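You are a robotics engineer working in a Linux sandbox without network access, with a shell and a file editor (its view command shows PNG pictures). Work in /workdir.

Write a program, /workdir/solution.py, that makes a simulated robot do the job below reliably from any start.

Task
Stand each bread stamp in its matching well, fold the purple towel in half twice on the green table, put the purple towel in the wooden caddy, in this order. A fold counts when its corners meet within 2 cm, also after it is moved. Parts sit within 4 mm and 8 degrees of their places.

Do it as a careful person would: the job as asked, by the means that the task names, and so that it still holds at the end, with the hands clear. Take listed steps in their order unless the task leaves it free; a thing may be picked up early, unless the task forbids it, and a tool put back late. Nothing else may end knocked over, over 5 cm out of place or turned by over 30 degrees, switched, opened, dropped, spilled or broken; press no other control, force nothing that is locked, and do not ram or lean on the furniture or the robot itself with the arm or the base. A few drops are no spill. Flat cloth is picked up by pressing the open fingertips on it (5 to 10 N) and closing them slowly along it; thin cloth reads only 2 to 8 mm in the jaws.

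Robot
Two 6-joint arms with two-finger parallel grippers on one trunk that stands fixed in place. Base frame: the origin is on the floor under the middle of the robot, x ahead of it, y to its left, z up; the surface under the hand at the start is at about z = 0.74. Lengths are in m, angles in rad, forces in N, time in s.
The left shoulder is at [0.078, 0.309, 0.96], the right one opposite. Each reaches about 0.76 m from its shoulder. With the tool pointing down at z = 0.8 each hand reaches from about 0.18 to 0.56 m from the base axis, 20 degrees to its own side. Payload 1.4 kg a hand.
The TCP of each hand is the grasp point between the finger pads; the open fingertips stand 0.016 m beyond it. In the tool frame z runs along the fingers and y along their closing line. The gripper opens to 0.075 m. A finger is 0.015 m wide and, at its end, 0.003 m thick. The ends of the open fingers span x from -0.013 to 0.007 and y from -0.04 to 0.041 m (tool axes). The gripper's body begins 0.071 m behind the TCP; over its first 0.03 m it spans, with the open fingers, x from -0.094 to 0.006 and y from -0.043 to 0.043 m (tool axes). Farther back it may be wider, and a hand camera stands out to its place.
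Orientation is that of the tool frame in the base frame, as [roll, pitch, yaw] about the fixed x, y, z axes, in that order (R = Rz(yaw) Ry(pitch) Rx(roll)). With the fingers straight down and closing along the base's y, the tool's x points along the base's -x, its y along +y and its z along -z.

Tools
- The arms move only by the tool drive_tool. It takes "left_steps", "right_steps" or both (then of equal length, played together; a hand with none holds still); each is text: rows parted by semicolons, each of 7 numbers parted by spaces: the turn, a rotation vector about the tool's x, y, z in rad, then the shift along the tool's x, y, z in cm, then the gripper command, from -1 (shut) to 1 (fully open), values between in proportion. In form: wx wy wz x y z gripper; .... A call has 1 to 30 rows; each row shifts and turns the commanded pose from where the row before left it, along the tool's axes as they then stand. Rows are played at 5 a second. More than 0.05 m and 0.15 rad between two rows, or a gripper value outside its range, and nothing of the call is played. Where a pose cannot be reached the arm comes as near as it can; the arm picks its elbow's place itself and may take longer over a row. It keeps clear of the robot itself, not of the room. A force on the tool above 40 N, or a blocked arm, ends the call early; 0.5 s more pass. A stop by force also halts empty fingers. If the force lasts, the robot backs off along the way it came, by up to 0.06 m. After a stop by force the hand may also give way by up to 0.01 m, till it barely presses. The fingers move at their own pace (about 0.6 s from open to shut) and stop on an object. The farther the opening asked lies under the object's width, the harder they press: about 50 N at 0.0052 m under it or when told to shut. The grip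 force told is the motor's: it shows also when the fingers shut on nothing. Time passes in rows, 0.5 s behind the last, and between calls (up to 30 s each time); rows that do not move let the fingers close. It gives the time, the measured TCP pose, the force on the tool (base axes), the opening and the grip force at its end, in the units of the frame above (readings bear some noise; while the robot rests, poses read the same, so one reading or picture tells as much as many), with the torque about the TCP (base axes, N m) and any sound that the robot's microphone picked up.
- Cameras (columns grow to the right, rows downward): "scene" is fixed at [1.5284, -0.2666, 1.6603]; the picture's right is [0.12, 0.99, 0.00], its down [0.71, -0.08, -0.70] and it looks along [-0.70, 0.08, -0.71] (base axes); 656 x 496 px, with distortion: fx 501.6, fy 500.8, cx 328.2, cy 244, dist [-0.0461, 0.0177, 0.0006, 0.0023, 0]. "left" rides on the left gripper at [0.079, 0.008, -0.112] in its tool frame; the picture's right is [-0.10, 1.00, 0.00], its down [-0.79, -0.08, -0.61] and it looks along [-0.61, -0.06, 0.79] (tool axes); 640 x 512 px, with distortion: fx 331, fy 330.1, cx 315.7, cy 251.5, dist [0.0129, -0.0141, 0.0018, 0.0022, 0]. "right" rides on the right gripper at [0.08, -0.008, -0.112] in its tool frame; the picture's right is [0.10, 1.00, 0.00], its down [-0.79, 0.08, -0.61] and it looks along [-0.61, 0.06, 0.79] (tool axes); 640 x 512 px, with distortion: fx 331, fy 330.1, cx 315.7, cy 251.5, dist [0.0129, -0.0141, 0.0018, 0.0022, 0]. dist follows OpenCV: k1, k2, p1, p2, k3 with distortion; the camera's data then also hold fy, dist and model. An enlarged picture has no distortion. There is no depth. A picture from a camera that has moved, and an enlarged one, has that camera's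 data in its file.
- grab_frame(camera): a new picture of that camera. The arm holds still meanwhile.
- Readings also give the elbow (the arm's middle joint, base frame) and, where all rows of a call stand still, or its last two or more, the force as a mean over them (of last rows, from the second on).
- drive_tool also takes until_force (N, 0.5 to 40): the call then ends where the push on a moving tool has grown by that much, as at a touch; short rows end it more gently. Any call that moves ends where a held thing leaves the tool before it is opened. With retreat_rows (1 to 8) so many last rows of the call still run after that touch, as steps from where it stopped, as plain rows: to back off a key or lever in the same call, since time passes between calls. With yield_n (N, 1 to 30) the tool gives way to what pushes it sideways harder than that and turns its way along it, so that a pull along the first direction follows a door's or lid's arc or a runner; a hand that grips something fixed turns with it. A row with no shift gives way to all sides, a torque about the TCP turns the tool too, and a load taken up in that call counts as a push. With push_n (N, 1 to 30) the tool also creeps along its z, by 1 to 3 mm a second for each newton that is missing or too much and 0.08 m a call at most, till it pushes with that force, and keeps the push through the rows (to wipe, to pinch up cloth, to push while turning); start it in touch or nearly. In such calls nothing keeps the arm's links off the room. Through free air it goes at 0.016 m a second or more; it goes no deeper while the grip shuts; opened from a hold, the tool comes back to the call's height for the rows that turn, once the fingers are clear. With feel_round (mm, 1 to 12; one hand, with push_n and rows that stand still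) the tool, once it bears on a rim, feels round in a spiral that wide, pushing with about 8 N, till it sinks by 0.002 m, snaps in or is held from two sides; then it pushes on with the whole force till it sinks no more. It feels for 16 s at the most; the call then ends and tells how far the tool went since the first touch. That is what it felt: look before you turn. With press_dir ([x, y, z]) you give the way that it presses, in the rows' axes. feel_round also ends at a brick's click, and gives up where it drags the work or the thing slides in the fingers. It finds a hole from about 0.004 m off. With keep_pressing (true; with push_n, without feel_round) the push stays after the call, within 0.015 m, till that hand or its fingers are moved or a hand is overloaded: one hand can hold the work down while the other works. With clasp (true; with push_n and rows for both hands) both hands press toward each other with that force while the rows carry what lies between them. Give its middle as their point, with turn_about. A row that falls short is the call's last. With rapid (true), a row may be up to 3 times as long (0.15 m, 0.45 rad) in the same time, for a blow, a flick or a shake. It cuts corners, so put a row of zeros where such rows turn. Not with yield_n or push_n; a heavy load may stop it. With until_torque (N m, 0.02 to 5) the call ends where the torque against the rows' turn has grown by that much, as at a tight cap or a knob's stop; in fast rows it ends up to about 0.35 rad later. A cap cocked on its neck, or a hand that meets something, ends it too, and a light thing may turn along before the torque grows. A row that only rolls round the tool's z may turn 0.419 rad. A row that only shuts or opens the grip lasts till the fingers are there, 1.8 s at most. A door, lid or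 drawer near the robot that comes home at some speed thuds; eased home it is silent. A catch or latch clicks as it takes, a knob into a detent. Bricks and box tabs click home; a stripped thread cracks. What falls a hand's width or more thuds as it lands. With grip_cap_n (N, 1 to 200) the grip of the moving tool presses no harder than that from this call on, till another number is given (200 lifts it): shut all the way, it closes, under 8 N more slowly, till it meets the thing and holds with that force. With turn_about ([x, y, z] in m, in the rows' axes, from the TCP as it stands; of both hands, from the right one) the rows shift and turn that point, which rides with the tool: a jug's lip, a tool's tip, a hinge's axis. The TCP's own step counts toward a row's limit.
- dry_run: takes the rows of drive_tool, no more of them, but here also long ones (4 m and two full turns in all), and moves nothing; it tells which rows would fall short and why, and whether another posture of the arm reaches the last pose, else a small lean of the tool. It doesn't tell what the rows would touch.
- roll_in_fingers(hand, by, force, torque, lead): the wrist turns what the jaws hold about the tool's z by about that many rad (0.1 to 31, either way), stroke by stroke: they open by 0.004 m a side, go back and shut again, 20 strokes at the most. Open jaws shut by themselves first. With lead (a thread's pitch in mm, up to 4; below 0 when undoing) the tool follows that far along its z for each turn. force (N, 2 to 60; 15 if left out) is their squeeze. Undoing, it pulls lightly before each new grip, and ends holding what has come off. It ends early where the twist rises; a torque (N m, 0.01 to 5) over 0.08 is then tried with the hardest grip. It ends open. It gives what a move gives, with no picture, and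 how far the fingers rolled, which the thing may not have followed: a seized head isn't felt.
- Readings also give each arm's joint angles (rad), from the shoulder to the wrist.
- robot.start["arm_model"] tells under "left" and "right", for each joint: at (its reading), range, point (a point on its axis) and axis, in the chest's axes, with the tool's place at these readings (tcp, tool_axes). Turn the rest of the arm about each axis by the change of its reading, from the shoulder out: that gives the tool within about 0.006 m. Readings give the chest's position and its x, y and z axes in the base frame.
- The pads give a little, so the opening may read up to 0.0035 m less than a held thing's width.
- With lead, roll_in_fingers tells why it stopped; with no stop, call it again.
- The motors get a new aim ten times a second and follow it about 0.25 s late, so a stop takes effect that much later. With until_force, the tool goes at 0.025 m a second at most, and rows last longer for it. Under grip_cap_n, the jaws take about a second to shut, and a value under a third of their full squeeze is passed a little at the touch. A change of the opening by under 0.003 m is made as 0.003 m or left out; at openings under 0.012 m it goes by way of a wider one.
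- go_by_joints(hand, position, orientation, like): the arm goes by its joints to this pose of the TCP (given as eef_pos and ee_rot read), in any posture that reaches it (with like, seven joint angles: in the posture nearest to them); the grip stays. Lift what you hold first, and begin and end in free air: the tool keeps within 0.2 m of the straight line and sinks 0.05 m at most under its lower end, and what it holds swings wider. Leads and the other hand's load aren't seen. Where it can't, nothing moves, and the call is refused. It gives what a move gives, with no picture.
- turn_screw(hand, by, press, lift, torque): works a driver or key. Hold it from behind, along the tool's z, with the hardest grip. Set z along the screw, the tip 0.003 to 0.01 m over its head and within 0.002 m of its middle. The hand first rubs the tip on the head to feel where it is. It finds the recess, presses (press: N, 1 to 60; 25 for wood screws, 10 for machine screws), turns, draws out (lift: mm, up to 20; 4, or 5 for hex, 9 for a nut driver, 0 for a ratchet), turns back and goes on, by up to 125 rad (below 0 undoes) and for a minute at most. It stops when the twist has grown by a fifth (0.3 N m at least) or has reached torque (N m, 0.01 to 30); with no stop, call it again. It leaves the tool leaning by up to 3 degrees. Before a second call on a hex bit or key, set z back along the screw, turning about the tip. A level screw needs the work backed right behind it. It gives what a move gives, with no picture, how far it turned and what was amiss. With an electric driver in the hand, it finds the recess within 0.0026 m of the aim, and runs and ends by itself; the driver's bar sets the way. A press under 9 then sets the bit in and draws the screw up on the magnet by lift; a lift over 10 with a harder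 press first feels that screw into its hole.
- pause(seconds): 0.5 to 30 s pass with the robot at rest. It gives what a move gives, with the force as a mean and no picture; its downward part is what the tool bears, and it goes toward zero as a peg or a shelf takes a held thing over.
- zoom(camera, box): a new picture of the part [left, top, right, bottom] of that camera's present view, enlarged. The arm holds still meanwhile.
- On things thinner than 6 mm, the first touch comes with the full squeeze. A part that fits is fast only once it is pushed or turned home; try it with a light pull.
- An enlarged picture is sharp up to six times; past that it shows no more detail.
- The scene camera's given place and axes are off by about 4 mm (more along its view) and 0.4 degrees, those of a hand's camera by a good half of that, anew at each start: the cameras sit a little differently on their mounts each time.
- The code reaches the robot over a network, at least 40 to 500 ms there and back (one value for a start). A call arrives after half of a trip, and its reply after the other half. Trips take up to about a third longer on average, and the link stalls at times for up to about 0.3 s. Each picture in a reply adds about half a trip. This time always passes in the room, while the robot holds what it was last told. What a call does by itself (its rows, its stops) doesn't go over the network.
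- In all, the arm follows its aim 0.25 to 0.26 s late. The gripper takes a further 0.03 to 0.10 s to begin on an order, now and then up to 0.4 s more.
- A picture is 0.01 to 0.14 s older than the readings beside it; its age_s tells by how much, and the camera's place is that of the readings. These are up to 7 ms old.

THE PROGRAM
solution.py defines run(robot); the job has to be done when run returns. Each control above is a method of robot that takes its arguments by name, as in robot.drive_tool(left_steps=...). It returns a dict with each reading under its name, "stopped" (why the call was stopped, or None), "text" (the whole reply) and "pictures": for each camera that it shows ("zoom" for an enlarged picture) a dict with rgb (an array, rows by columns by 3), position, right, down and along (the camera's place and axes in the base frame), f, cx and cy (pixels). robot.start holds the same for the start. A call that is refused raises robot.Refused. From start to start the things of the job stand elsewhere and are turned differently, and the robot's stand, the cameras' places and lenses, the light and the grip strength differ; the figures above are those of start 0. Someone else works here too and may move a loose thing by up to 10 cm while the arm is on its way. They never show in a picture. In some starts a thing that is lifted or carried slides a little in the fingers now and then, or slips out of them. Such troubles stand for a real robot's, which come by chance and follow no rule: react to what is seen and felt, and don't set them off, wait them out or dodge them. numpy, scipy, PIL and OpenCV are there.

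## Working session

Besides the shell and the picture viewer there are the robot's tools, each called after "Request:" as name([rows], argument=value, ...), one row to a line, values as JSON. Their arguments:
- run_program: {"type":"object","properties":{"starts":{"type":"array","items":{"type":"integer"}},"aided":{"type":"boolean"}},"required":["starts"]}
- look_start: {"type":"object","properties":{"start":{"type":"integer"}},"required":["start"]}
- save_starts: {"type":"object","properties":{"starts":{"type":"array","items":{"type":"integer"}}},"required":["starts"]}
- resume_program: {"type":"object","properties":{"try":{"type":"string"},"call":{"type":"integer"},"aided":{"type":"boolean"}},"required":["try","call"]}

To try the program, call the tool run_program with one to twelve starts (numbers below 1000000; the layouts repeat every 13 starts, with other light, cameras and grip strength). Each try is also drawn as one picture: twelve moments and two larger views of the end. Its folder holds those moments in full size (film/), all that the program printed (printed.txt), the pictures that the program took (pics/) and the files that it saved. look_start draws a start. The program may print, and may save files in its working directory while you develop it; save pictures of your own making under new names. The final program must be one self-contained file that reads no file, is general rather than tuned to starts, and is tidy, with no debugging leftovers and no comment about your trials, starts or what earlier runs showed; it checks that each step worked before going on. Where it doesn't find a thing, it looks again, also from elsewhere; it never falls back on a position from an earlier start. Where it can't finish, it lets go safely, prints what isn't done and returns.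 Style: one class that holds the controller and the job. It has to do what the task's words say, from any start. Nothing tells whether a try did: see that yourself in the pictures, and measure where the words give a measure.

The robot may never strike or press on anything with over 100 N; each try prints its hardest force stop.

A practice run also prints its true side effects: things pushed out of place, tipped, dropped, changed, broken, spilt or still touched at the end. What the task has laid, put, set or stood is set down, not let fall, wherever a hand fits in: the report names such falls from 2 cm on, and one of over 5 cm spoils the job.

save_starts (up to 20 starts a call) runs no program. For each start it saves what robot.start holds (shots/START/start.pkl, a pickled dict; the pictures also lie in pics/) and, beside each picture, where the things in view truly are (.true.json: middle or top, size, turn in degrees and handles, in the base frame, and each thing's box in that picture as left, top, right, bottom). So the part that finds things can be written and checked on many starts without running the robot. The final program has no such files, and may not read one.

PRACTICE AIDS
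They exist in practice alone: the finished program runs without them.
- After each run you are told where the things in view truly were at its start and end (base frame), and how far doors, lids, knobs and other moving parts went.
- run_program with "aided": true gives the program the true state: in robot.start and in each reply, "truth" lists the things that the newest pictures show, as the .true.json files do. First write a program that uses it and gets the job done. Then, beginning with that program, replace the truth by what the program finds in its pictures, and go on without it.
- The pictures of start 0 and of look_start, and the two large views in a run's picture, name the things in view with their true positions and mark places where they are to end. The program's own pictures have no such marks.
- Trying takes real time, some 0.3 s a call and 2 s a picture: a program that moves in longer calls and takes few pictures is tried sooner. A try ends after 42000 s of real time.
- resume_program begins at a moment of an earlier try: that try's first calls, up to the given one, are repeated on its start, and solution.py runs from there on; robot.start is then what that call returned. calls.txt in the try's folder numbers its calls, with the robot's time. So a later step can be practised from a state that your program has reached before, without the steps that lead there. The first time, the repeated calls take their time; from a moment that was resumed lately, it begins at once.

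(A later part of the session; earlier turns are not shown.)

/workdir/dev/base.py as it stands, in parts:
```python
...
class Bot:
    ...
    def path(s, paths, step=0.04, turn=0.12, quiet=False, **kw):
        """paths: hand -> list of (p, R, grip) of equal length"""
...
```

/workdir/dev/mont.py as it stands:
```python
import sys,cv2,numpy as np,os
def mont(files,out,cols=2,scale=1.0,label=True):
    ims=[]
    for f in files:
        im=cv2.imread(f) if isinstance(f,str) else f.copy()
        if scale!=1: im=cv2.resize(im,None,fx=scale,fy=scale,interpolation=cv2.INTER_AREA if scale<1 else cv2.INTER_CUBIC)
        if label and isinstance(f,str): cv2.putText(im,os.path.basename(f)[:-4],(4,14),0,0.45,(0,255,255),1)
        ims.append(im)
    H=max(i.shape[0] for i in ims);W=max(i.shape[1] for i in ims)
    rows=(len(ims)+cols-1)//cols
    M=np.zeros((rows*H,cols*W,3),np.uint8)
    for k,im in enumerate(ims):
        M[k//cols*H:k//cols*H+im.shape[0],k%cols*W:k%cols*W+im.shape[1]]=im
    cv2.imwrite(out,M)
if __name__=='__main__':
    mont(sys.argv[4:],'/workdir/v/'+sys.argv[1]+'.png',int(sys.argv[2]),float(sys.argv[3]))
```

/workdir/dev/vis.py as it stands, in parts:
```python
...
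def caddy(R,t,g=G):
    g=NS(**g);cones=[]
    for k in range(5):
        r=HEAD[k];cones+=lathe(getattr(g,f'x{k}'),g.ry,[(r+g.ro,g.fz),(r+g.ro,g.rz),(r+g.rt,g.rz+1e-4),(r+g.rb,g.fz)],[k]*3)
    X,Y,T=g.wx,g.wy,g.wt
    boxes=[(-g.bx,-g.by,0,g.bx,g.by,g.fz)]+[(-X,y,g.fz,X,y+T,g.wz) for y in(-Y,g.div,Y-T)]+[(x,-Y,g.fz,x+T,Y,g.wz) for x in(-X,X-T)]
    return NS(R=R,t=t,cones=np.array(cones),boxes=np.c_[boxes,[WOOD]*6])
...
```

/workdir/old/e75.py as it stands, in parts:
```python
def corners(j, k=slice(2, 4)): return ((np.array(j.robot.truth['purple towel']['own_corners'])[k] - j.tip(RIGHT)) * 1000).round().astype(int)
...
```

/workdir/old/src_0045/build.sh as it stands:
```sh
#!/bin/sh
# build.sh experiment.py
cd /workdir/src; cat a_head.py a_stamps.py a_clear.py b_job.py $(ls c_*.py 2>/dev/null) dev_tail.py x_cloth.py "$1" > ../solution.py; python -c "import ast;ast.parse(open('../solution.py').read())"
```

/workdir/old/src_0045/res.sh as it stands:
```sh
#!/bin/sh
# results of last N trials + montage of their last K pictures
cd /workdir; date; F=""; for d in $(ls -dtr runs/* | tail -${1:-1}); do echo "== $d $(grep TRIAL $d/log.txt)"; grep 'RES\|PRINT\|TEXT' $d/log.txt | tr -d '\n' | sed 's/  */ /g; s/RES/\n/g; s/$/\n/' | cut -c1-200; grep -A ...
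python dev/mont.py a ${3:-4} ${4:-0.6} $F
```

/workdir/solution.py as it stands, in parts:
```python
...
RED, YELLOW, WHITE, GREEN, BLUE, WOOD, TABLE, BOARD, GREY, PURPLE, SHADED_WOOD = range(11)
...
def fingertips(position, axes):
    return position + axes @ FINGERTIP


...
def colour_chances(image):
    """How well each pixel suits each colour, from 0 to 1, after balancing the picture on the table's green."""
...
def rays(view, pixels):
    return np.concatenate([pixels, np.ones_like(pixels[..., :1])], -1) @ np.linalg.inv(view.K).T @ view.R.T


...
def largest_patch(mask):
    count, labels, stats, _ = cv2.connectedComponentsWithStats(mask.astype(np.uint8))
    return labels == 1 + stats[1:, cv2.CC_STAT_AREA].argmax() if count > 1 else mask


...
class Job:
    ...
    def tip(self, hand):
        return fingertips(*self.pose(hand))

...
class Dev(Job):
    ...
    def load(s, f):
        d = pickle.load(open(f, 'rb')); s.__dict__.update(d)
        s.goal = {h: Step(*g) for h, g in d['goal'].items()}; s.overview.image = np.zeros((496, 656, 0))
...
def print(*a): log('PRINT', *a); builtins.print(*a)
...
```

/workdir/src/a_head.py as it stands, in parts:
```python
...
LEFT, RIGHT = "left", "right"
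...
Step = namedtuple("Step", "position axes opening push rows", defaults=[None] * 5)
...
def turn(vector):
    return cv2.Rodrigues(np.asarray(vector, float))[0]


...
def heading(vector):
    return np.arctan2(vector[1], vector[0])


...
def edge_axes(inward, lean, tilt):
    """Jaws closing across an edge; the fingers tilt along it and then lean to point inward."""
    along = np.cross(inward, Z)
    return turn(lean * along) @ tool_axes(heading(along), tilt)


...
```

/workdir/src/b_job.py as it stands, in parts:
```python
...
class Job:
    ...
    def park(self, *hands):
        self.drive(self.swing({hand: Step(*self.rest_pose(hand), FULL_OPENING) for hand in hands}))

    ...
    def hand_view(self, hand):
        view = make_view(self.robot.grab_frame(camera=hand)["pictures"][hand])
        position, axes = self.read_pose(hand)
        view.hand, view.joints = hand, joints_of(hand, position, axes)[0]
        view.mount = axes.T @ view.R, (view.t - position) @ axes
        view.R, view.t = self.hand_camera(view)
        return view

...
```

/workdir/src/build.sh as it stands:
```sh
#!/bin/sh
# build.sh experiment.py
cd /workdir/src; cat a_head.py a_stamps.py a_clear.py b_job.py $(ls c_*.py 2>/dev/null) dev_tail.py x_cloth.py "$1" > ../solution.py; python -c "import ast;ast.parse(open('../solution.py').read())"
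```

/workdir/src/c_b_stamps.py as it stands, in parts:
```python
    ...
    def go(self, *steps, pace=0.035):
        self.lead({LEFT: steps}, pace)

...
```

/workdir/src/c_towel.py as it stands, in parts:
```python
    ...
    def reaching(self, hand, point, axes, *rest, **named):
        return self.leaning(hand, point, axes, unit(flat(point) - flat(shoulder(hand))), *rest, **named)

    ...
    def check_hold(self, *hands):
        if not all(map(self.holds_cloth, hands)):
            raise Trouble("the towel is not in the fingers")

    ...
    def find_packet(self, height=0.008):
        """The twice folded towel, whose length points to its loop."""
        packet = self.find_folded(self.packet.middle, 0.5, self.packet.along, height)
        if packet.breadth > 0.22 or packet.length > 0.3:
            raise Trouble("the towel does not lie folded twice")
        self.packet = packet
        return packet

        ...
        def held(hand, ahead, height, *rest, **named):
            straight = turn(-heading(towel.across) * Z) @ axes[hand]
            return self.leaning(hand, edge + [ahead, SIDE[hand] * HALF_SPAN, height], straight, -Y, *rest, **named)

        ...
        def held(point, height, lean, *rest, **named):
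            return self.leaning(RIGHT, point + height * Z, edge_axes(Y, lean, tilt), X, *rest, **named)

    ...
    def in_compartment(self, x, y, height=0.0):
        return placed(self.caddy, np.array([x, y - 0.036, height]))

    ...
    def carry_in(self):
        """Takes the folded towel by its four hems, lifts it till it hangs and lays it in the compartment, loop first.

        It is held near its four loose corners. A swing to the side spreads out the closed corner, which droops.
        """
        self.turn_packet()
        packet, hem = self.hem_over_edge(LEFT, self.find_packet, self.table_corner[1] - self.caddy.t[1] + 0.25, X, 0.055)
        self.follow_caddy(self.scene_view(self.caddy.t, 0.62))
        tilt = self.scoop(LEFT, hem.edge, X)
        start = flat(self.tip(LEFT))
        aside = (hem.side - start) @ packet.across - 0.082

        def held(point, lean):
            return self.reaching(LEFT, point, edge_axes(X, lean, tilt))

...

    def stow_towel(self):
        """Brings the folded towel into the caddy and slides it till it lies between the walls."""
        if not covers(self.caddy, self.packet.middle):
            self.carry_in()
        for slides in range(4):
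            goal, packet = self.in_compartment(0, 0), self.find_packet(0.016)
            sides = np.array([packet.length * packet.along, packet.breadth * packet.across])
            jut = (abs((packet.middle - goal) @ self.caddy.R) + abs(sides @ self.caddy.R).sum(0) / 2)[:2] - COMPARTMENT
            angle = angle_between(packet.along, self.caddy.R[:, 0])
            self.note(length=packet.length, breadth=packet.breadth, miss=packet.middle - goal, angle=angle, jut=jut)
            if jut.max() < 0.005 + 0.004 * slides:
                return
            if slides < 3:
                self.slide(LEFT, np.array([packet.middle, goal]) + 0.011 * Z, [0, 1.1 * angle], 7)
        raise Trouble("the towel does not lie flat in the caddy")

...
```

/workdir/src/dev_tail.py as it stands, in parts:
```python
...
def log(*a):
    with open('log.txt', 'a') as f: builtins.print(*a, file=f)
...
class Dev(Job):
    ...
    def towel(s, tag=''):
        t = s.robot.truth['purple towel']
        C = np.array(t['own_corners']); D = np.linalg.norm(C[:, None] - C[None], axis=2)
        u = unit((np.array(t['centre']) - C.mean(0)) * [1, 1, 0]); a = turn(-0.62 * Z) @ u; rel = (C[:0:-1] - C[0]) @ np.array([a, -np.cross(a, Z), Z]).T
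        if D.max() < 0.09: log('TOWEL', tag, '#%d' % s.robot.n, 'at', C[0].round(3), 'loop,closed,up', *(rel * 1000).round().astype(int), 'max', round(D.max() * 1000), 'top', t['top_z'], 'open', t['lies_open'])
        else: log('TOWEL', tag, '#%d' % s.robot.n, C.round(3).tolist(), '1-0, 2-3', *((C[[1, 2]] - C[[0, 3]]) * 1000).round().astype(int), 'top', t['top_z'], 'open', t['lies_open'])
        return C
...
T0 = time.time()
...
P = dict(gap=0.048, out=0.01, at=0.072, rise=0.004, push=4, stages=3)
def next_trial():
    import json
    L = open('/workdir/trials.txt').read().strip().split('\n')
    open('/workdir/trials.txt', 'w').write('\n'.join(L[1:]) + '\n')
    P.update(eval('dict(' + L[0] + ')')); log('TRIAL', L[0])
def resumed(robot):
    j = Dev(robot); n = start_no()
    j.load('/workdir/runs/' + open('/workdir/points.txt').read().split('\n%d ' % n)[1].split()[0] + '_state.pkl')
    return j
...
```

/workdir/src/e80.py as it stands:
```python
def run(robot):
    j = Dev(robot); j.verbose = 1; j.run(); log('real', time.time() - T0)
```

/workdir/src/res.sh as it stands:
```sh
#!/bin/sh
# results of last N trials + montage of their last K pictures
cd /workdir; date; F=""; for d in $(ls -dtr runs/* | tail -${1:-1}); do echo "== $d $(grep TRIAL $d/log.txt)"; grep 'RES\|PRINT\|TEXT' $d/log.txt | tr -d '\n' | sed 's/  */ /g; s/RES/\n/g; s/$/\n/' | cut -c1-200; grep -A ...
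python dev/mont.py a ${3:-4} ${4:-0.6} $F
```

View /workdir/v/a.png

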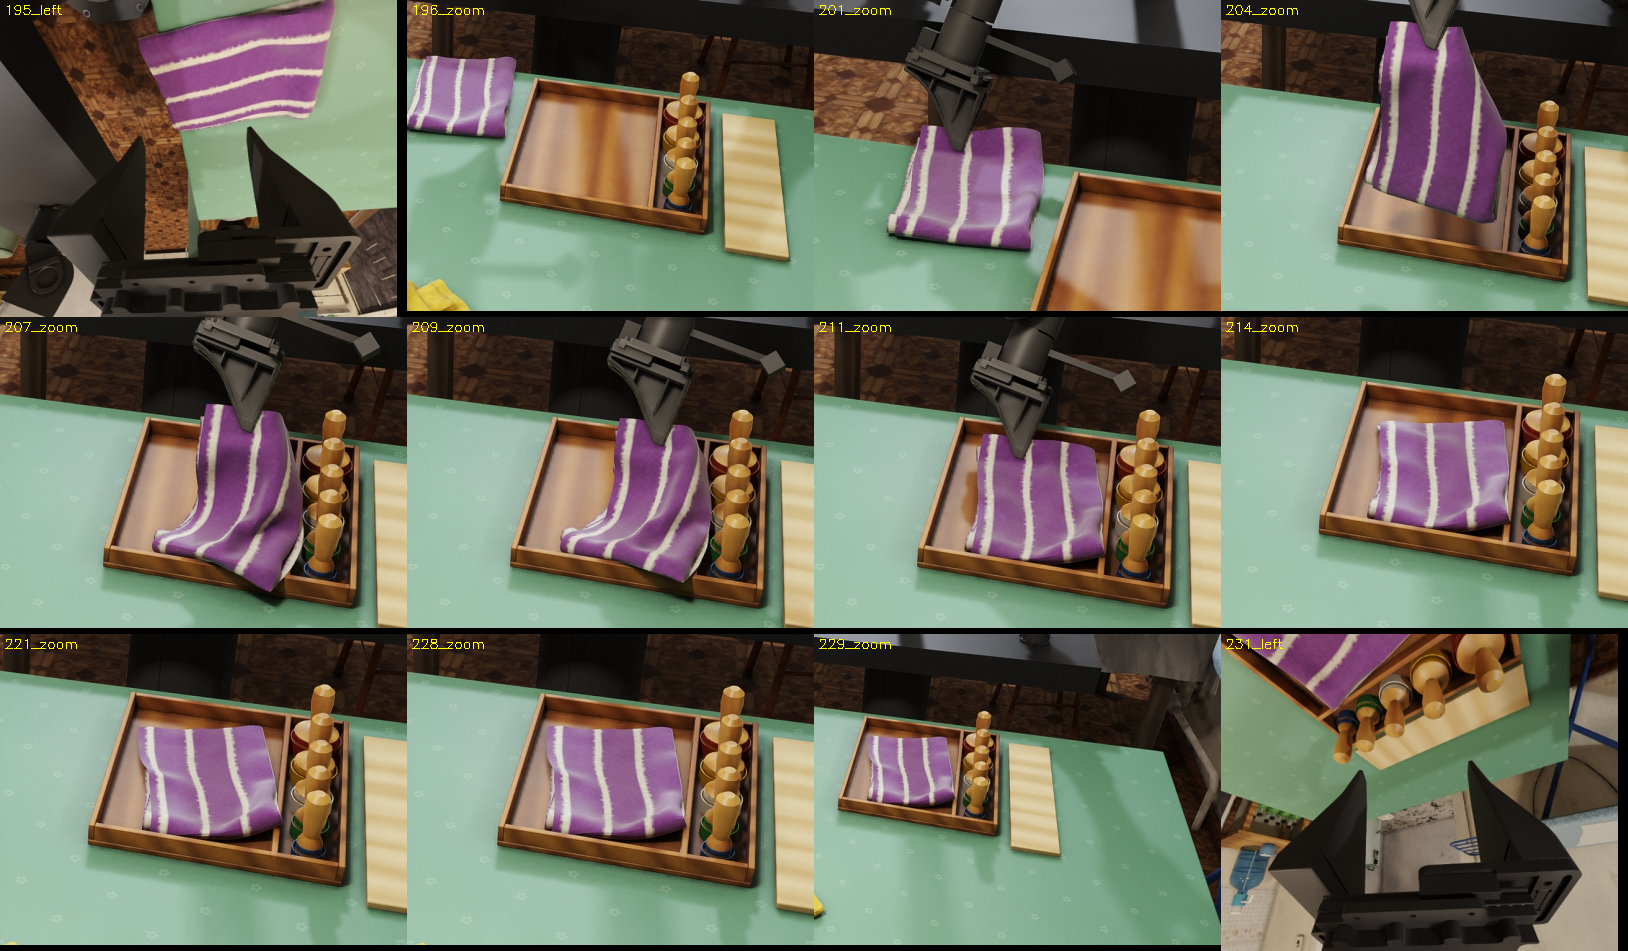

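```bash
cd /workdir; cat > dev/hang.py <<'EOF'
import sys, pickle, glob, numpy as np, cv2
sys.path.insert(0, '/workdir'); import solution as S
from solution import *
np.set_printoptions(precision=3, suppress=True, linewidth=170)
out=[]
for f in sys.argv[1:]:
    d = pickle.load(open(f,'rb')); v = d['view']; v.image = v.rgb.astype(np.float32); v.chance = colour_chances(v.image)
    t = d['truth']['purple towel']; c = d['caddy']; tip = fingertips(*d['pose'])
    loc = lambda p: (np.array(p) + d['off'] - c.t) @ c.R + [0, 0.036, 0]
    print(f, 'tip', (tip - c.t) @ c.R + [0, .036, 0], 'centre', loc(t['centre']), {k: t[k] for k in t if k not in ('centre','own_corners','name')})
    # outline on the vertical plane through the tip
    m = largest_patch(cv2.morphologyEx(np.uint8(v.chance[PURPLE] > 0.5), cv2.MORPH_CLOSE, np.ones((21,21))) > 0)
    px = np.argwhere(m)[:, ::-1].astype(float); r = rays(v, px)
    x0 = tip[0] + 0.012
    p = v.t + r * ((x0 - v.t[0]) / r[:, :1]); q = (p - c.t) @ c.R + [0, .036, 0]
    for z in np.arange(0.02, 0.3, 0.03):
        s = q[abs(q[:, 2] - z) < 0.005]
        if len(s): print('   z %.2f' % z, s[:, 1].min().round(3), s[:, 1].max().round(3))
    print('   lowest', q[:, 2].min())
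EOF
ls runs/116_start13/*.view | tail -12 | tr '\n' ' '; ls runs/115_start9/*.view | tail -8 | tr '\n' ' '; grep 'RES' runs/115_start9/log.txt; python dev/hang.py runs/116_start13/173_scene.view $(ls runs/115_start9/*scene.view | tail -5 | head -1)
```

```text
runs/116_start13/164_left.view runs/116_start13/165_scene.view runs/116_start13/170_scene.view runs/116_start13/173_scene.view runs/116_start13/175_scene.view runs/116_start13/177_scene.view runs/116_start13/179_scene.view runs/116_start13/182_scene.view runs/116_start13/188_scene.view runs/116_start13/194_scene.view runs/116_start13/195_scene.view runs/116_start13/197_left.view runs/115_start9/004_left.view runs/115_start9/008_scene.view runs/115_start9/010_scene.view runs/115_start9/013_scene.view runs/115_start9/015_scene.view runs/115_start9/017_scene.view runs/115_start9/019_scene.view runs/115_start9/022_scene.view RES open #8 tip [ 325. -104.  745.] [ 301 -143  753] [ 306 -152  753] [ 302 -138  760] [ 308 -141  756] top 0.767 w 0.0211
RES shut #10 tip [ 329. -116.  759.] [ 315 -153  773] [ 316 -161  773] [ 314 -145  786] [ 319 -148  786] top 0.787 w 0.0039
RES over #13 tip [ 627.  131. 1022.] [ 604   90 1036] [ 609   81 1037] [ 601   98 1046] [ 606   95 1047] top 1.048 w 0.0039
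RES half #15 tip [537. 175. 879.] [514 134 893] [519 126 895] [512 142 904] [516 139 904] top 0.906 w 0.0039
RES low #17 tip [489. 176. 831.] [464 138 844] [470 128 846] [464 144 857] [468 142 857] top 0.859 w 0.0039
RES down #19 tip [442. 116. 768.] [421  79 780] [424  70 781] [419  86 792] [423  83 792] top 0.794 w 0.0039
RES end [-0.0099  0.005   0.    ] 0.10666328718601024 0.22282587089916273 0.1624513223906717
runs/116_start13/173_scene.view tip [ 0.119 -0.019  0.281] centre [0.129 0.002 0.19 ] {'corners': [[0.528, 0.065, 0.987], [0.609, -0.017, 0.85], [0.652, 0.131, 0.85], [0.587, 0.132, 0.908]], 'top_z': 1.044, 'lies_open': 0.09}
   z 0.08 -0.047 0.079
   z 0.11 -0.077 0.078
   z 0.14 -0.068 0.079
   z 0.17 -0.064 0.081
   z 0.20 -0.063 0.077
   z 0.23 -0.069 0.057
   z 0.26 -0.069 0.036
   z 0.29 -0.065 0.027
   lowest 0.06089068871403913
runs/115_start9/013_scene.view tip [ 0.107 -0.023  0.282] centre [ 0.113 -0.     0.197] {'corners': [[0.56, 0.159, 0.979], [0.622, 0.076, 0.857], [0.692, 0.217, 0.85], [0.638, 0.231, 0.934]], 'top_z': 1.048, 'lies_open': 0.09}
   z 0.08 -0.004 0.093
   z 0.11 -0.069 0.09
   z 0.14 -0.073 0.087
   z 0.17 -0.067 0.081
   z 0.20 -0.063 0.075
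   z 0.23 -0.062 0.053
   z 0.26 -0.07 0.035
   z 0.29 -0.078 0.022
   lowest 0.05515763597925938
```

```bash
cd /workdir; python - <<'EOF'
p='src/c_towel.py'; s=open(p).read()
a=s.index('        def held(point, lean):'); b=s.index('    def stow_towel(self')
s=s[:a]+'''        def held(point, lean, spin=0.0):
            return self.reaching(LEFT, point, turn(spin * Z) @ edge_axes(X, lean, tilt))

        def over(x, y, height, spin=0.0, lean=0.7):
            return held(self.in_compartment(x, y + aside, height), lean, spin + heading(self.caddy.R[:, 0]))

        self.go(held(start + [0.015, 0, 0.04], 0.45), held(start + [0.05, 0, 0.13], 0.55), held(start + [0.1, 0, 0.21], 0.6),
                held(start + [0.13, 0, 0.285], 0.6), pace=0.028)
        self.check_hold(LEFT)
        self.go(over(0.09, -0.003, 0.285, 0.35), Step(rows=2), pace=0.028)
        self.check_hold(LEFT)
        self.raw('RES over', self.in_compartment(0.1, -0.09, 0.12))
        self.go(over(0.09, -0.003, 0.235, 0.35), over(0.06, 0.02, 0.19, 0.3), over(0.01, 0.045, 0.14, 0.15), pace=0.02)
        self.raw('RES half', self.in_compartment(0, -0.09, 0.05))
        self.go(over(-0.037, 0.052, 0.095, 0.05), pace=0.02)
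        self.raw('RES low', self.in_compartment(0, -0.09, 0.05))
        self.go(over(-0.067, 0.03, 0.06), over(-0.083, 0, 0.03), Step(rows=1), pace=0.02)
        self.packet = Record(middle=self.in_compartment(0, 0), along=X)
        self.raw('RES down', self.in_compartment(0, -0.09, 0.05))
        self.go(Step(opening=0.018, rows=3), over(-0.114, 0, 0.04), over(-0.126, 0, 0.12, lean=0.5), pace=0.02)
        self.park(LEFT)

'''+s[b:]
s=s.replace('''It is held near its four loose corners. A swing to the side spreads out the closed corner, which droops.''','''It is held near its four loose corners, so it hangs twisted and its closed corner droops. The hand
        is turned to land the loop square, and swings aside on its way down to spread that corner.''')
open(p,'w').write(s)
EOF
cat > src/f.sh <<'EOF'
#!/bin/sh
# compact log of the last N full runs
cd /workdir; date; for d in $(ls -dtr runs/* | tail -${1:-1}); do echo "== $d $(tail -n 1 $d/calls.txt)"; grep '^CAL\|=====\|TOWEL seen\|TOWEL flat\|PRINT\|length.*angle\|TEXT\| SET \|grip\|RES\|note.*shift.*score\|^real\|note.* bite\|note.* miss ' $d/log.txt | grep -v 'caddy_share 0.[6-9]' | sed 's/  */ /g; s/TOWEL seen //; s/\[\[0.*\]\] 1-0/1-0/; s/ note //; s/loop,closed,up //; s/ 0\. \]/]/g; s/est-true.*true-well/true-well/; s/\(CAL off [^]]*\]\).*chi \([0-9.]*\).*/\1 chi \2/' | awk '{k=$0; sub(/^#[0-9]+/,"",k); if (k!=p) print; p=k}' | cut -c1-140; grep -A30 Traceback $d/printed.txt | grep -v '\^\|~~' | cut -c1-160 | tail -5; done
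EOF
sh src/build.sh e80.py
```

```text
(no output)
```

Request:
run_program(starts=[1004], aided=true)

```text
start 1004: the program ran to its end; ended at 377 s after 187 calls; force stops 0; side effects: none; picture: runs/117_start1004/film.png
truly, at the start (base frame, m): wooden caddy middle [0.52, 0.24, 0.755], turned 90.0 degrees; smallest bread stamp middle [0.529, 0.481, 0.796], turned -83.0 degrees; small bread stamp middle [0.684, 0.418, 0.796], turned -176.0 degrees; medium bread stamp middle [0.406, 0.456, 0.796], turned 90.0 degrees; large bread stamp middle [0.476, 0.455, 0.796], turned 90.0 degrees; largest bread stamp middle [0.604, 0.455, 0.796], turned 90.0 degrees; purple towel middle [0.464, -0.298, 0.737], its own corners [[0.656, -0.089, 0.741], [0.342, -0.045, 0.742], [0.287, -0.501, 0.713], [0.589, -0.496, 0.679]], 95% lying open; green table top [0.72, 0.12, 0.74], turned 90.0 degrees; wooden caddy top [0.52, 0.204, 0.748], turned 90.0 degrees; stamp board middle [0.54, 0.455, 0.745], turned 90.0 degrees
truly, at the end (base frame, m): wooden caddy middle [0.52, 0.24, 0.755], turned 90.0 degrees; smallest bread stamp middle [0.637, 0.341, 0.794], turned -83.0 degrees; small bread stamp middle [0.59, 0.34, 0.794], turned 174.0 degrees; medium bread stamp middle [0.539, 0.34, 0.794], turned 50.0 degrees; large bread stamp middle [0.481, 0.34, 0.794], turned 60.0 degrees; largest bread stamp middle [0.417, 0.34, 0.794], turned 30.0 degrees; purple towel middle [0.514, 0.201, 0.758], its own corners [[0.401, 0.14, 0.749], [0.414, 0.125, 0.75], [0.411, 0.126, 0.751], [0.421, 0.123, 0.754]], 24% lying open; green table top [0.72, 0.12, 0.74], turned 90.0 degrees; wooden caddy top [0.52, 0.204, 0.748], turned 90.0 degrees; stamp board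 middle [0.54, 0.455, 0.745], turned 90.0 degrees
truly, parts that move: noodle machine crank turns from 0 (shut) to 360 (open) degrees: -0 at the start, -0 to -0 on the way, -0 at the end
Done.
```

```bash
cd /workdir; sh src/f.sh 1; d=$(ls -dtr runs/* | tail -1); python dev/mont.py a 4 0.6 $(ls $d/pics/*zoom.png | tail -9 | head -8)
```

```text
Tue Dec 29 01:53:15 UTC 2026
== runs/117_start1004 187 377.1 s drive_tool
===== _calibrate 0 t 0.0 real 0
CAL off [ 0.0004 -0.] chi 0.22
===== stand_stamps 20 t 42.7 real 214
 SET #38 t 78.3 kind 4 true-well [ 0.8 -0.4] w 0.0477
 SET #53 t 102.8 kind 2 true-well [ 0.5 -1.1] w 0.0475
 SET #68 t 127.6 kind 1 true-well [ 0.1 -0.9] w 0.0477
 SET #84 t 155.1 kind 3 true-well [-0.1 -1.2] w 0.0477
 SET #98 t 177.7 kind 0 true-well [ 0.7 -0.7] w 0.0477
===== fold_lengthwise 103 t 192.5 real 919
TOWEL flat #104 1-0, 2-3 [-314 44 1] [-302 -5 34] top 0.745 open 0.95
TOWEL flat #110 1-0, 2-3 [-311 58 1] [-273 60 -48] top 0.745 open 1.0
#112 shift [-0.005 -0.003] score 0.9362000226974487
#113 shift [-0.001 0.006] score 0.9104999899864197
#117 w [0.002 0.002] grip [50.2 49.4]
#119 w [0.0018 0.002 ] grip [50.2 50.5]
#122 1-0, 2-3 [-7 -6 2] [ 2 -5 1] top 0.756 open 0.53
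===== fold_across 122 t 238.4 real 1212
#123 1-0, 2-3 [-7 -6 2] [ 2 -5 1] top 0.756 open 0.53
#125 length 0.465 breadth 0.1537 angle 0.0027 short 0.0921 aside -0.0145
#132 1-0, 2-3 [-7 -6 2] [ 2 -5 1] top 0.756 open 0.53
#134 length 0.465 breadth 0.1517 angle -0.007 short 0.0004 aside -0.0005
RES shut #139 tip [ 417. -475. 753.] [347 -31 741] [340 -37 743] [ 350 -495 756] [ 349 -491 750] top 0.766 w 0.0024
#141 bite 0.0171 aside 0.0737 tail [ 0.3383 -0.0377 0.74 ] end [ 0.4121 -0.0493 0.74 ] w 0.0024
#142 miss [ 0.0009 -0.0016 0.0193] w 0.0024
#145 at [ 0.347 -0.031 0.741] [ 8 -5 6] [-2 -1 2] [ 6 -7 2] max 11 top 0.766 open 0.27
===== stow_towel 145 t 283.9 real 1535
#146 at [ 0.347 -0.031 0.741] [ 8 -5 6] [-2 -1 2] [ 6 -7 2] max 11 top 0.766 open 0.27
#146 length 0.2451 breadth 0.1777 miss [-0.0407 -0.1351] angle 1.7703
#152 at [ 0.368 -0.115 0.741] [ 8 -5 6] [-1 -1 2] [ 6 -6 2] max 11 top 0.765 open 0.27
#152 length 0.233 breadth 0.163 miss [-0.005 -0.0113] angle -0.1821
#153 at [ 0.368 -0.115 0.741] [ 8 -5 6] [-1 -1 2] [ 6 -6 2] max 11 top 0.765 open 0.27
#155 length 0.2326 breadth 0.163 angle -0.1843 short 0.0511 aside 0.0326
#163 at [ 0.31 -0.089 0.741] [ 8 -4 6] [-2 -1 2] [ 6 -6 2] max 11 top 0.765 open 0.27
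#165 length 0.2473 breadth 0.1689 angle 0.0536 short -0.0021 aside -0.0059
RES shut #171 tip [323. -49. 755.] [300 -87 751] [307 -93 750] [305 -92 764] [316 -97 765] top 0.773 w 0.004
RES over #174 tip [ 608. 172. 1023.] [ 597 121 1026] [ 600 117 1023] [ 607 119 1041] [ 620 121 1041] top 1.044 w 0.004
RES half #176 tip [526. 220. 875.] [505 173 879] [508 168 875] [516 168 893] [529 168 894] top 0.895 w 0.004
RES low #178 tip [479. 225. 832.] [450 185 837] [452 180 829] [465 176 851] [477 175 852] top 0.852 w 0.004
RES down #180 tip [438. 174. 771.] [412 135 770] [423 123 775] [422 127 788] [429 125 785] top 0.793 w 0.004
#183 at [0.401 0.14 0.749] [ 20 -17 5] [ 10 -14 2] [ 13 -15 1] max 27 top 0.774 open 0.24
#183 length 0.2381 breadth 0.162 miss [-0.0119 0.0042] angle -0.0054 jut [-0.0066 -0.0102]
===== stand_stamps 183 t 366.1 real 2182
PRINT Done.
real 2213.0485229492188
```

View /workdir/v/a.png

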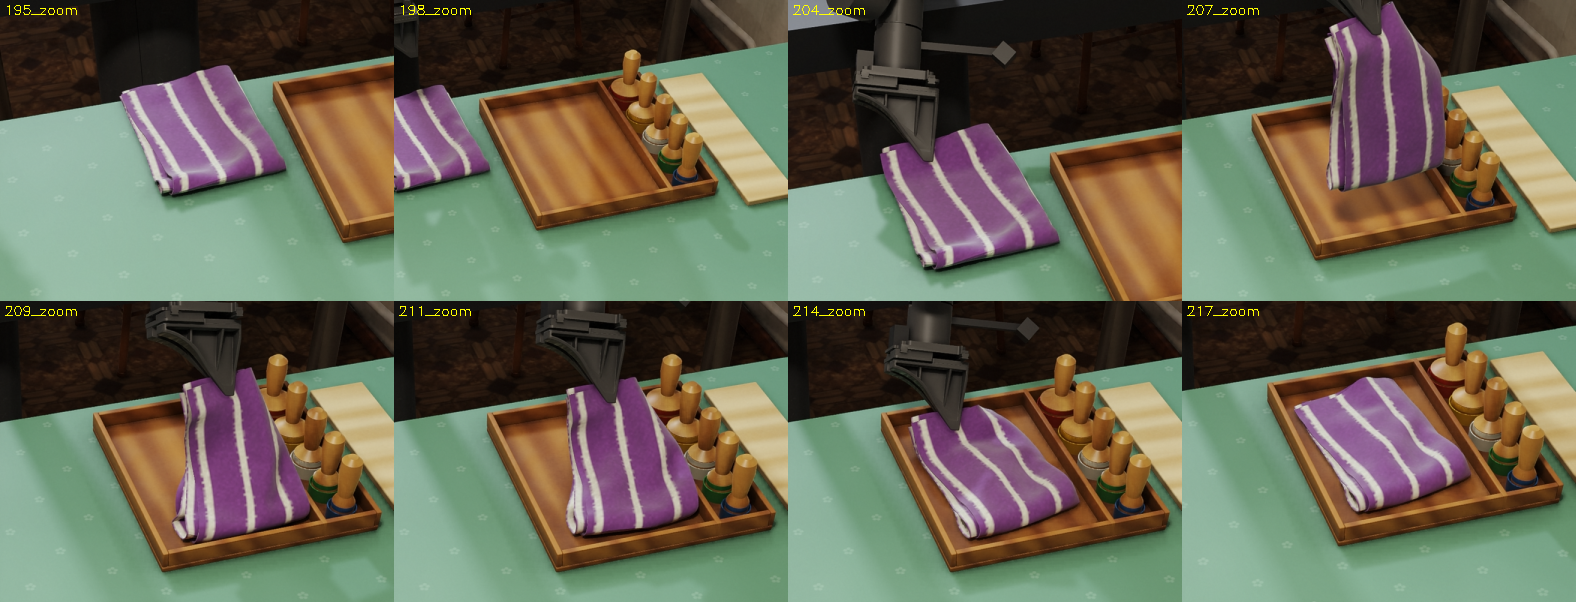

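```bash
cd /workdir; sed -n '168,176p' runs/117_start1004/calls.txt; ls runs/117_start1004/17*_state.pkl; cat points.txt; cat > src/e81.py <<'EOF'
def run(robot):
    j = resumed(robot); j.verbose = 1; P.update(aside=-0.029, tilt=0.27, out=[(-0.114, 0, 0.04, 0, 0.7), (-0.126, 0, 0.12, 0, 0.5)], pace=0.02); next_trial()
    def over(x, y, height, spin=0.0, lean=0.7, roll=0.0):
        return j.reaching(LEFT, j.in_compartment(x, y + P['aside'], height), turn((spin + heading(j.caddy.R[:, 0])) * Z) @ turn(roll * X) @ edge_axes(X, lean, P['tilt']))
    for part in P['path']:
        j.go(*[over(*one) for one in part], Step(rows=1), pace=P['pace']); j.hand_view(LEFT); j.raw('RES', j.in_compartment(0, -0.09, 0.05))
    j.packet = Record(middle=j.in_compartment(0, 0), along=X)
    j.go(Step(opening=0.018, rows=3), *[over(*one) for one in P['out']], pace=0.02); j.hand_view(LEFT)
    j.park(LEFT); p = j.find_packet(0.016); j.towel('RES'); log('RES end', p.middle - j.in_compartment(0, 0), heading(p.along), p.length, p.breadth)
    log('RES real', time.time() - T0)
EOF
echo "1004 117_start1004/173" >> points.txt
cat > trials.txt <<'EOF'
path=[[(0.09,-0.003,0.235,0.35,0.6),(0.06,0.015,0.19,0.3,0.5),(0.015,0.035,0.14,0.2,0.35)],[(-0.03,0.045,0.095,0.15,0.25)],[(-0.055,0.035,0.065,0.1,0.3)],[(-0.07,0.015,0.045,0.05,0.45),(-0.083,0,0.03,0,0.7)]]
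path=[[(0.095,-0.003,0.235,0.35),(0.06,0.02,0.19,0.3),(0.0,0.05,0.14,0.2)],[(-0.055,0.065,0.095,0.15),(-0.078,0.065,0.065,0.15)],[(-0.08,0.025,0.05,0.1)],[(-0.08,-0.015,0.04,0),(-0.083,0,0.03)]]
EOF
sh src/build.sh e81.py
```

```text
168 337.3 s drive_tool
169 339.1 s drive_tool
170 341.2 s drive_tool
171 341.6 s zoom
172 345.3 s drive_tool
173 348.6 s drive_tool
174 349.0 s zoom
175 352.1 s drive_tool
176 352.4 s zoom
runs/117_start1004/170_state.pkl
runs/117_start1004/172_state.pkl
runs/117_start1004/173_state.pkl
runs/117_start1004/175_state.pkl
runs/117_start1004/177_state.pkl
runs/117_start1004/179_state.pkl

9 111_start9/021
1 087_start1/031
6 092_start6/035
```

Request:
resume_program(try="117_start1004", call=173, aided=true)

```text
start 1004: the program ran to its end; ended at 372 s after 16 calls; force stops 0; side effects: none; picture: runs/118_start1004/film.png
truly, at the start (base frame, m): wooden caddy middle [0.52, 0.24, 0.755], turned 90.0 degrees; smallest bread stamp middle [0.529, 0.481, 0.796], turned -83.0 degrees; small bread stamp middle [0.684, 0.418, 0.796], turned -176.0 degrees; medium bread stamp middle [0.406, 0.456, 0.796], turned 90.0 degrees; large bread stamp middle [0.476, 0.455, 0.796], turned 90.0 degrees; largest bread stamp middle [0.604, 0.455, 0.796], turned 90.0 degrees; purple towel middle [0.464, -0.298, 0.737], its own corners [[0.656, -0.089, 0.741], [0.342, -0.045, 0.742], [0.287, -0.501, 0.713], [0.589, -0.496, 0.679]], 95% lying open; green table top [0.72, 0.12, 0.74], turned 90.0 degrees; wooden caddy top [0.52, 0.204, 0.748], turned 90.0 degrees; stamp board middle [0.54, 0.455, 0.745], turned 90.0 degrees
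truly, at the end (base frame, m): wooden caddy middle [0.52, 0.24, 0.755], turned 90.0 degrees; smallest bread stamp middle [0.637, 0.341, 0.794], turned -83.0 degrees; small bread stamp middle [0.59, 0.34, 0.794], turned 174.0 degrees; medium bread stamp middle [0.539, 0.34, 0.794], turned 50.0 degrees; large bread stamp middle [0.481, 0.34, 0.794], turned 60.0 degrees; largest bread stamp middle [0.417, 0.34, 0.794], turned 30.0 degrees; purple towel middle [0.512, 0.201, 0.758], its own corners [[0.4, 0.14, 0.749], [0.415, 0.126, 0.75], [0.412, 0.126, 0.752], [0.424, 0.123, 0.754]], 24% lying open; green table top [0.72, 0.12, 0.74], turned 90.0 degrees; wooden caddy top [0.52, 0.204, 0.748], turned 90.0 degrees; stamp board middle [0.54, 0.455, 0.745], turned 90.0 degrees
truly, parts that move: noodle machine crank turns from 0 (shut) to 360 (open) degrees: -0 at the start, -0 to -0 on the way, -0 at the end
```

Request:
resume_program(try="117_start1004", call=173, aided=true)

```text
start 1004: the program ran to its end; ended at 372 s after 16 calls; force stops 0; side effects: none; picture: runs/119_start1004/film.png
truly, at the start (base frame, m): wooden caddy middle [0.52, 0.24, 0.755], turned 90.0 degrees; smallest bread stamp middle [0.529, 0.481, 0.796], turned -83.0 degrees; small bread stamp middle [0.684, 0.418, 0.796], turned -176.0 degrees; medium bread stamp middle [0.406, 0.456, 0.796], turned 90.0 degrees; large bread stamp middle [0.476, 0.455, 0.796], turned 90.0 degrees; largest bread stamp middle [0.604, 0.455, 0.796], turned 90.0 degrees; purple towel middle [0.464, -0.298, 0.737], its own corners [[0.656, -0.089, 0.741], [0.342, -0.045, 0.742], [0.287, -0.501, 0.713], [0.589, -0.496, 0.679]], 95% lying open; green table top [0.72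, 0.12, 0.74], turned 90.0 degrees; wooden caddy top [0.52, 0.204, 0.748], turned 90.0 degrees; stamp board middle [0.54, 0.455, 0.745], turned 90.0 degrees
truly, at the end (base frame, m): wooden caddy middle [0.52, 0.24, 0.755], turned 90.0 degrees; smallest bread stamp middle [0.637, 0.341, 0.794], turned -83.0 degrees; small bread stamp middle [0.59, 0.34, 0.794], turned 174.0 degrees; medium bread stamp middle [0.539, 0.34, 0.794], turned 50.0 degrees; large bread stamp middle [0.481, 0.34, 0.794], turned 60.0 degrees; largest bread stamp middle [0.417, 0.34, 0.794], turned 30.0 degrees; purple towel middle [0.51, 0.203, 0.756], its own corners [[0.404, 0.13, 0.749], [0.413, 0.12, 0.75], [0.409, 0.121, 0.751], [0.42, 0.118, 0.754]], 25% lying open; green table top [0.72, 0.12, 0.74], turned 90.0 degrees; wooden caddy top [0.52, 0.204, 0.748], turned 90.0 degrees; stamp board middle [0.54, 0.455, 0.745], turned 90.0 degrees
```

```bash
cd /workdir; sh src/res.sh 2 10 5 0.5
```

```text
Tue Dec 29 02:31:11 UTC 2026
== runs/118_start1004 TRIAL path=[[(0.09,-0.003,0.235,0.35,0.6),(0.06,0.015,0.19,0.3,0.5),(0.015,0.035,0.14,0.2,0.35)],[(-0.03,0.045,0.095,0.15,0.25)],[(-0.055,0.035,0.065,0.1,0.3)],[(-0.07,0.015,0.045,0.05,0.45),(-0.083,0,0.03,0,0.7)]]

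 #3 tip [534. 211. 877.] [524 163 889] [527 157 887] [535 161 900] [549 163 898] top 0.902 w 0.004
 #6 tip [489. 220. 832.] [476 173 848] [478 167 844] [491 170 857] [505 172 853] top 0.858 w 0.004
 #9 tip [465. 211. 803.] [451 166 817] [452 160 814] [462 163 828] [477 164 825] top 0.829 w 0.004
 #12 tip [437. 176. 771.] [410 137 771] [424 124 777] [422 128 790] [429 126 786] top 0.793 w 0.004TOWEL 
 #16 at [0.4 0.14 0.749] loop,closed,up [ 24 -17 5] [ 12 -14 3] [ 15 -14 1] max 30 top 0.777 open 0.24
 end [-0.013 0.0055 0. ] -0.00019306258674614064 0.23469800629248067 0.16431604569023772
 real 1686.1536266803741
== runs/119_start1004 TRIAL path=[[(0.095,-0.003,0.235,0.35),(0.06,0.02,0.19,0.3),(0.0,0.05,0.14,0.2)],[(-0.055,0.065,0.095,0.15),(-0.078,0.065,0.065,0.15)],[(-0.08,0.025,0.05,0.1)],[(-0.08,-0.015,0.04,0),(-0.083,0,0.03)]]

 #3 tip [516. 226. 875.] [498 178 880] [501 173 876] [508 174 893] [521 175 894] top 0.896 w 0.004
 #6 tip [440. 239. 805.] [414 196 809] [416 194 802] [430 188 825] [443 189 826] top 0.827 w 0.004
 #9 tip [436. 201. 788.] [411 160 790] [413 157 785] [423 152 805] [435 152 806] top 0.81 w 0.004
 #12 tip [436. 175. 771.] [413 130 774] [420 122 775] [420 126 789] [427 124 786] top 0.793 w 0.004TOWEL 
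 #16 at [0.404 0.13 0.749] loop,closed,up [ 15 -13 5] [ 4 -9 2] [ 8 -11 1] max 21 top 0.772 open 0.25
 end [-0.0127 0.005 0. ] 0.07463355797349225 0.2400502871810298 0.16402713933265972
 real 222.77116417884827
```

View /workdir/v/a.png

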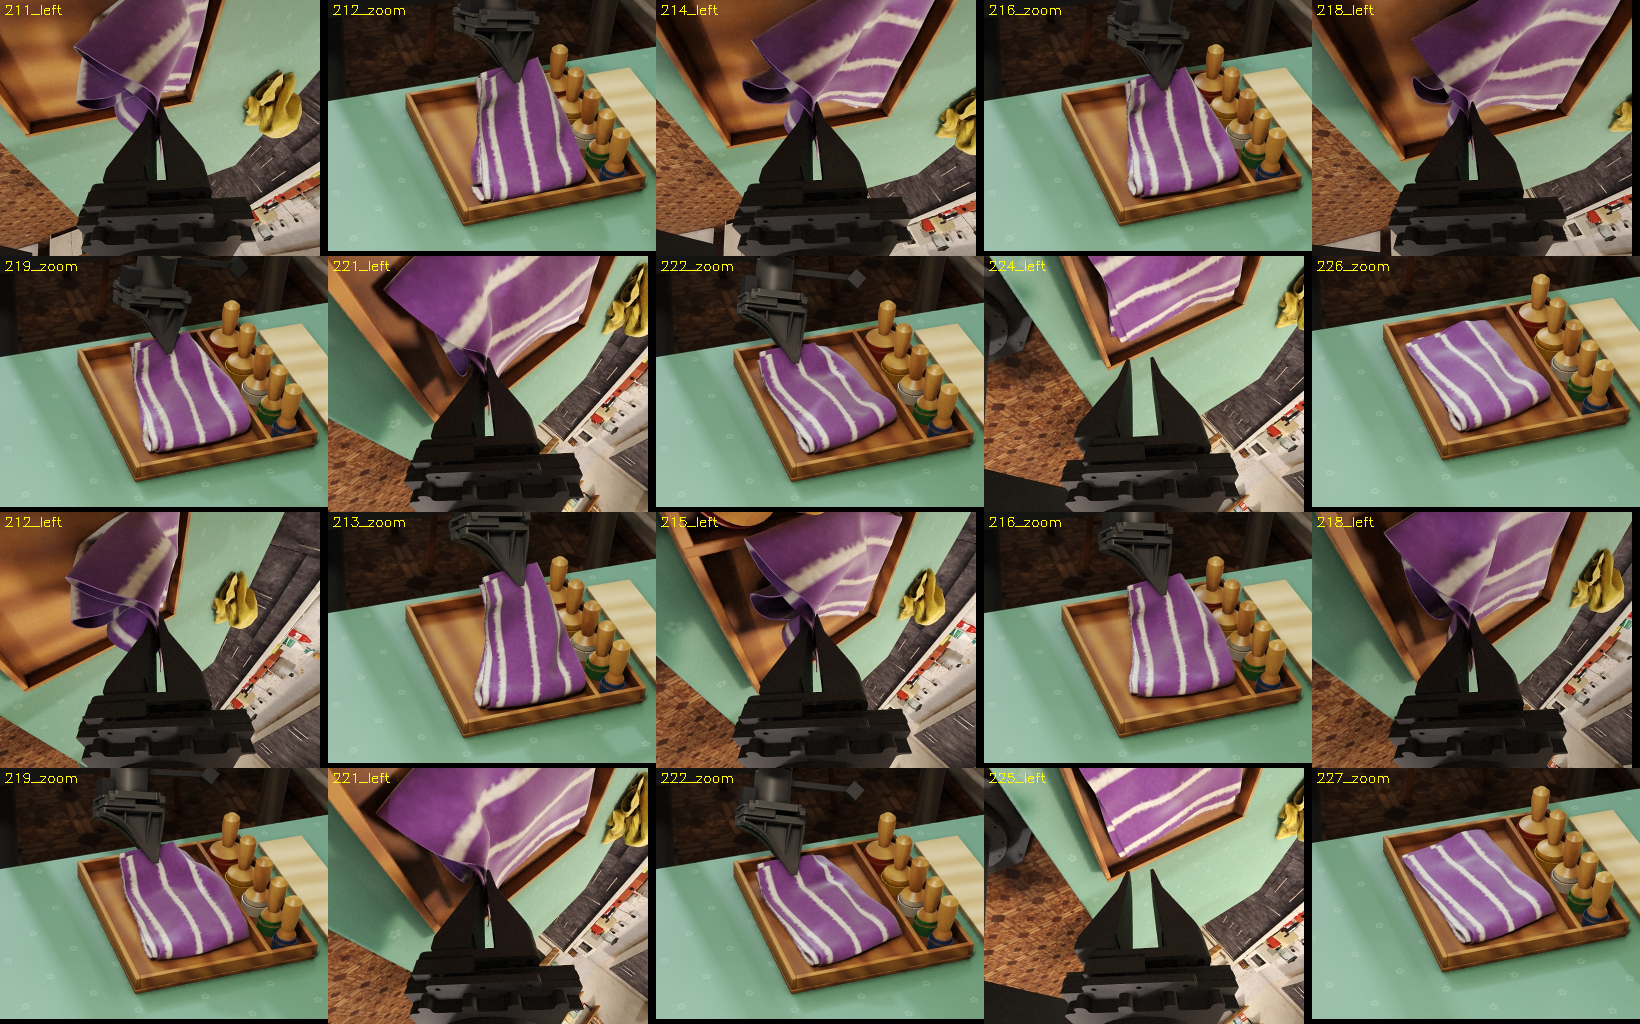

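```bash
cd /workdir; cat > trials.txt <<'EOF'
path=[[(0.1,-0.003,0.235,0.35),(0.06,0.02,0.19,0.3),(0.0,0.05,0.14,0.2),(-0.055,0.07,0.095,0.2),(-0.08,0.07,0.075,0.2)],[(-0.078,0.02,0.055,0.0),(-0.07,-0.03,0.045,-0.25)],[(-0.083,0,0.03)]]
path=[[(0.113,0.005,0.285),(0.113,0.01,0.24),(0.078,0.03,0.2),(0.023,0.055,0.145),(-0.027,0.06,0.095)],[(-0.057,0.036,0.06)],[(-0.072,0.003,0.03)]]
path=[[(0.095,-0.003,0.235,0.35),(0.06,0.01,0.19,0.3,0.7,0.3),(0.0,0.025,0.14,0.2,0.7,0.6),(-0.055,0.035,0.095,0.15,0.7,0.7)],[(-0.078,0.03,0.07,0.1,0.7,0.7),(-0.08,0.0,0.055,0.05,0.7,0.5)],[(-0.08,-0.01,0.04,0,0.7,0.15),(-0.083,0,0.03)]]
path=[[(0.095,-0.003,0.235,0.35),(0.06,0.02,0.19,0.3),(0.0,0.05,0.14,0.2),(-0.06,0.065,0.1,0.15),(-0.11,0.065,0.075,0.15)],[(-0.095,0.025,0.055,0.1),(-0.075,-0.015,0.04,0)],[(-0.083,0,0.03)]]
EOF
```

```text
(no output)
```

Request:
resume_program(try="117_start1004", call=173, aided=true)

```text
start 1004: the program ran to its end; ended at 371 s after 13 calls; force stops 0; side effects: none; picture: runs/120_start1004/film.png
truly, at the start (base frame, m): wooden caddy middle [0.52, 0.24, 0.755], turned 90.0 degrees; smallest bread stamp middle [0.529, 0.481, 0.796], turned -83.0 degrees; small bread stamp middle [0.684, 0.418, 0.796], turned -176.0 degrees; medium bread stamp middle [0.406, 0.456, 0.796], turned 90.0 degrees; large bread stamp middle [0.476, 0.455, 0.796], turned 90.0 degrees; largest bread stamp middle [0.604, 0.455, 0.796], turned 90.0 degrees; purple towel middle [0.464, -0.298, 0.737], its own corners [[0.656, -0.089, 0.741], [0.342, -0.045, 0.742], [0.287, -0.501, 0.713], [0.589, -0.496, 0.679]], 95% lying open; green table top [0.72, 0.12, 0.74], turned 90.0 degrees; wooden caddy top [0.52, 0.204, 0.748], turned 90.0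 degrees; stamp board middle [0.54, 0.455, 0.745], turned 90.0 degrees
truly, at the end (base frame, m): wooden caddy middle [0.52, 0.24, 0.755], turned 90.0 degrees; smallest bread stamp middle [0.637, 0.341, 0.794], turned -83.0 degrees; small bread stamp middle [0.59, 0.34, 0.794], turned 174.0 degrees; medium bread stamp middle [0.539, 0.34, 0.794], turned 50.0 degrees; large bread stamp middle [0.481, 0.34, 0.794], turned 60.0 degrees; largest bread stamp middle [0.417, 0.34, 0.794], turned 30.0 degrees; purple towel middle [0.511, 0.202, 0.754], its own corners [[0.405, 0.128, 0.749], [0.409, 0.12, 0.75], [0.407, 0.121, 0.751], [0.419, 0.116, 0.754]], 26% lying open; green table top [0.72, 0.12, 0.74], turned 90.0 degrees; wooden caddy top [0.52, 0.204, 0.748], turned 90.0 degrees; stamp board middle [0.54, 0.455, 0.745], turned 90.0 degrees
```

Request:
resume_program(try="117_start1004", call=173, aided=true)

```text
start 1004: the program ran to its end; ended at 370 s after 13 calls; force stops 0; side effects: none; picture: runs/121_start1004/film.png
truly, at the start (base frame, m): wooden caddy middle [0.52, 0.24, 0.755], turned 90.0 degrees; smallest bread stamp middle [0.529, 0.481, 0.796], turned -83.0 degrees; small bread stamp middle [0.684, 0.418, 0.796], turned -176.0 degrees; medium bread stamp middle [0.406, 0.456, 0.796], turned 90.0 degrees; large bread stamp middle [0.476, 0.455, 0.796], turned 90.0 degrees; largest bread stamp middle [0.604, 0.455, 0.796], turned 90.0 degrees; purple towel middle [0.464, -0.298, 0.737], its own corners [[0.656, -0.089, 0.741], [0.342, -0.045, 0.742], [0.287, -0.501, 0.713], [0.589, -0.496, 0.679]], 95% lying open; green table top [0.72, 0.12, 0.74], turned 90.0 degrees; wooden caddy top [0.52, 0.204, 0.748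], turned 90.0 degrees; stamp board middle [0.54, 0.455, 0.745], turned 90.0 degrees
truly, at the end (base frame, m): wooden caddy middle [0.52, 0.24, 0.755], turned 90.0 degrees; smallest bread stamp middle [0.637, 0.341, 0.794], turned -83.0 degrees; small bread stamp middle [0.59, 0.34, 0.794], turned 174.0 degrees; medium bread stamp middle [0.539, 0.34, 0.794], turned 50.0 degrees; large bread stamp middle [0.481, 0.34, 0.794], turned 60.0 degrees; largest bread stamp middle [0.417, 0.34, 0.794], turned 30.0 degrees; purple towel middle [0.526, 0.211, 0.754], its own corners [[0.423, 0.133, 0.749], [0.428, 0.125, 0.752], [0.42, 0.129, 0.755], [0.43, 0.126, 0.755]], 26% lying open; green table top [0.72, 0.12, 0.74], turned 90.0 degrees; wooden caddy top [0.52, 0.204, 0.748], turned 90.0 degrees; stamp board middle [0.54, 0.455, 0.745], turned 90.0 degrees
```

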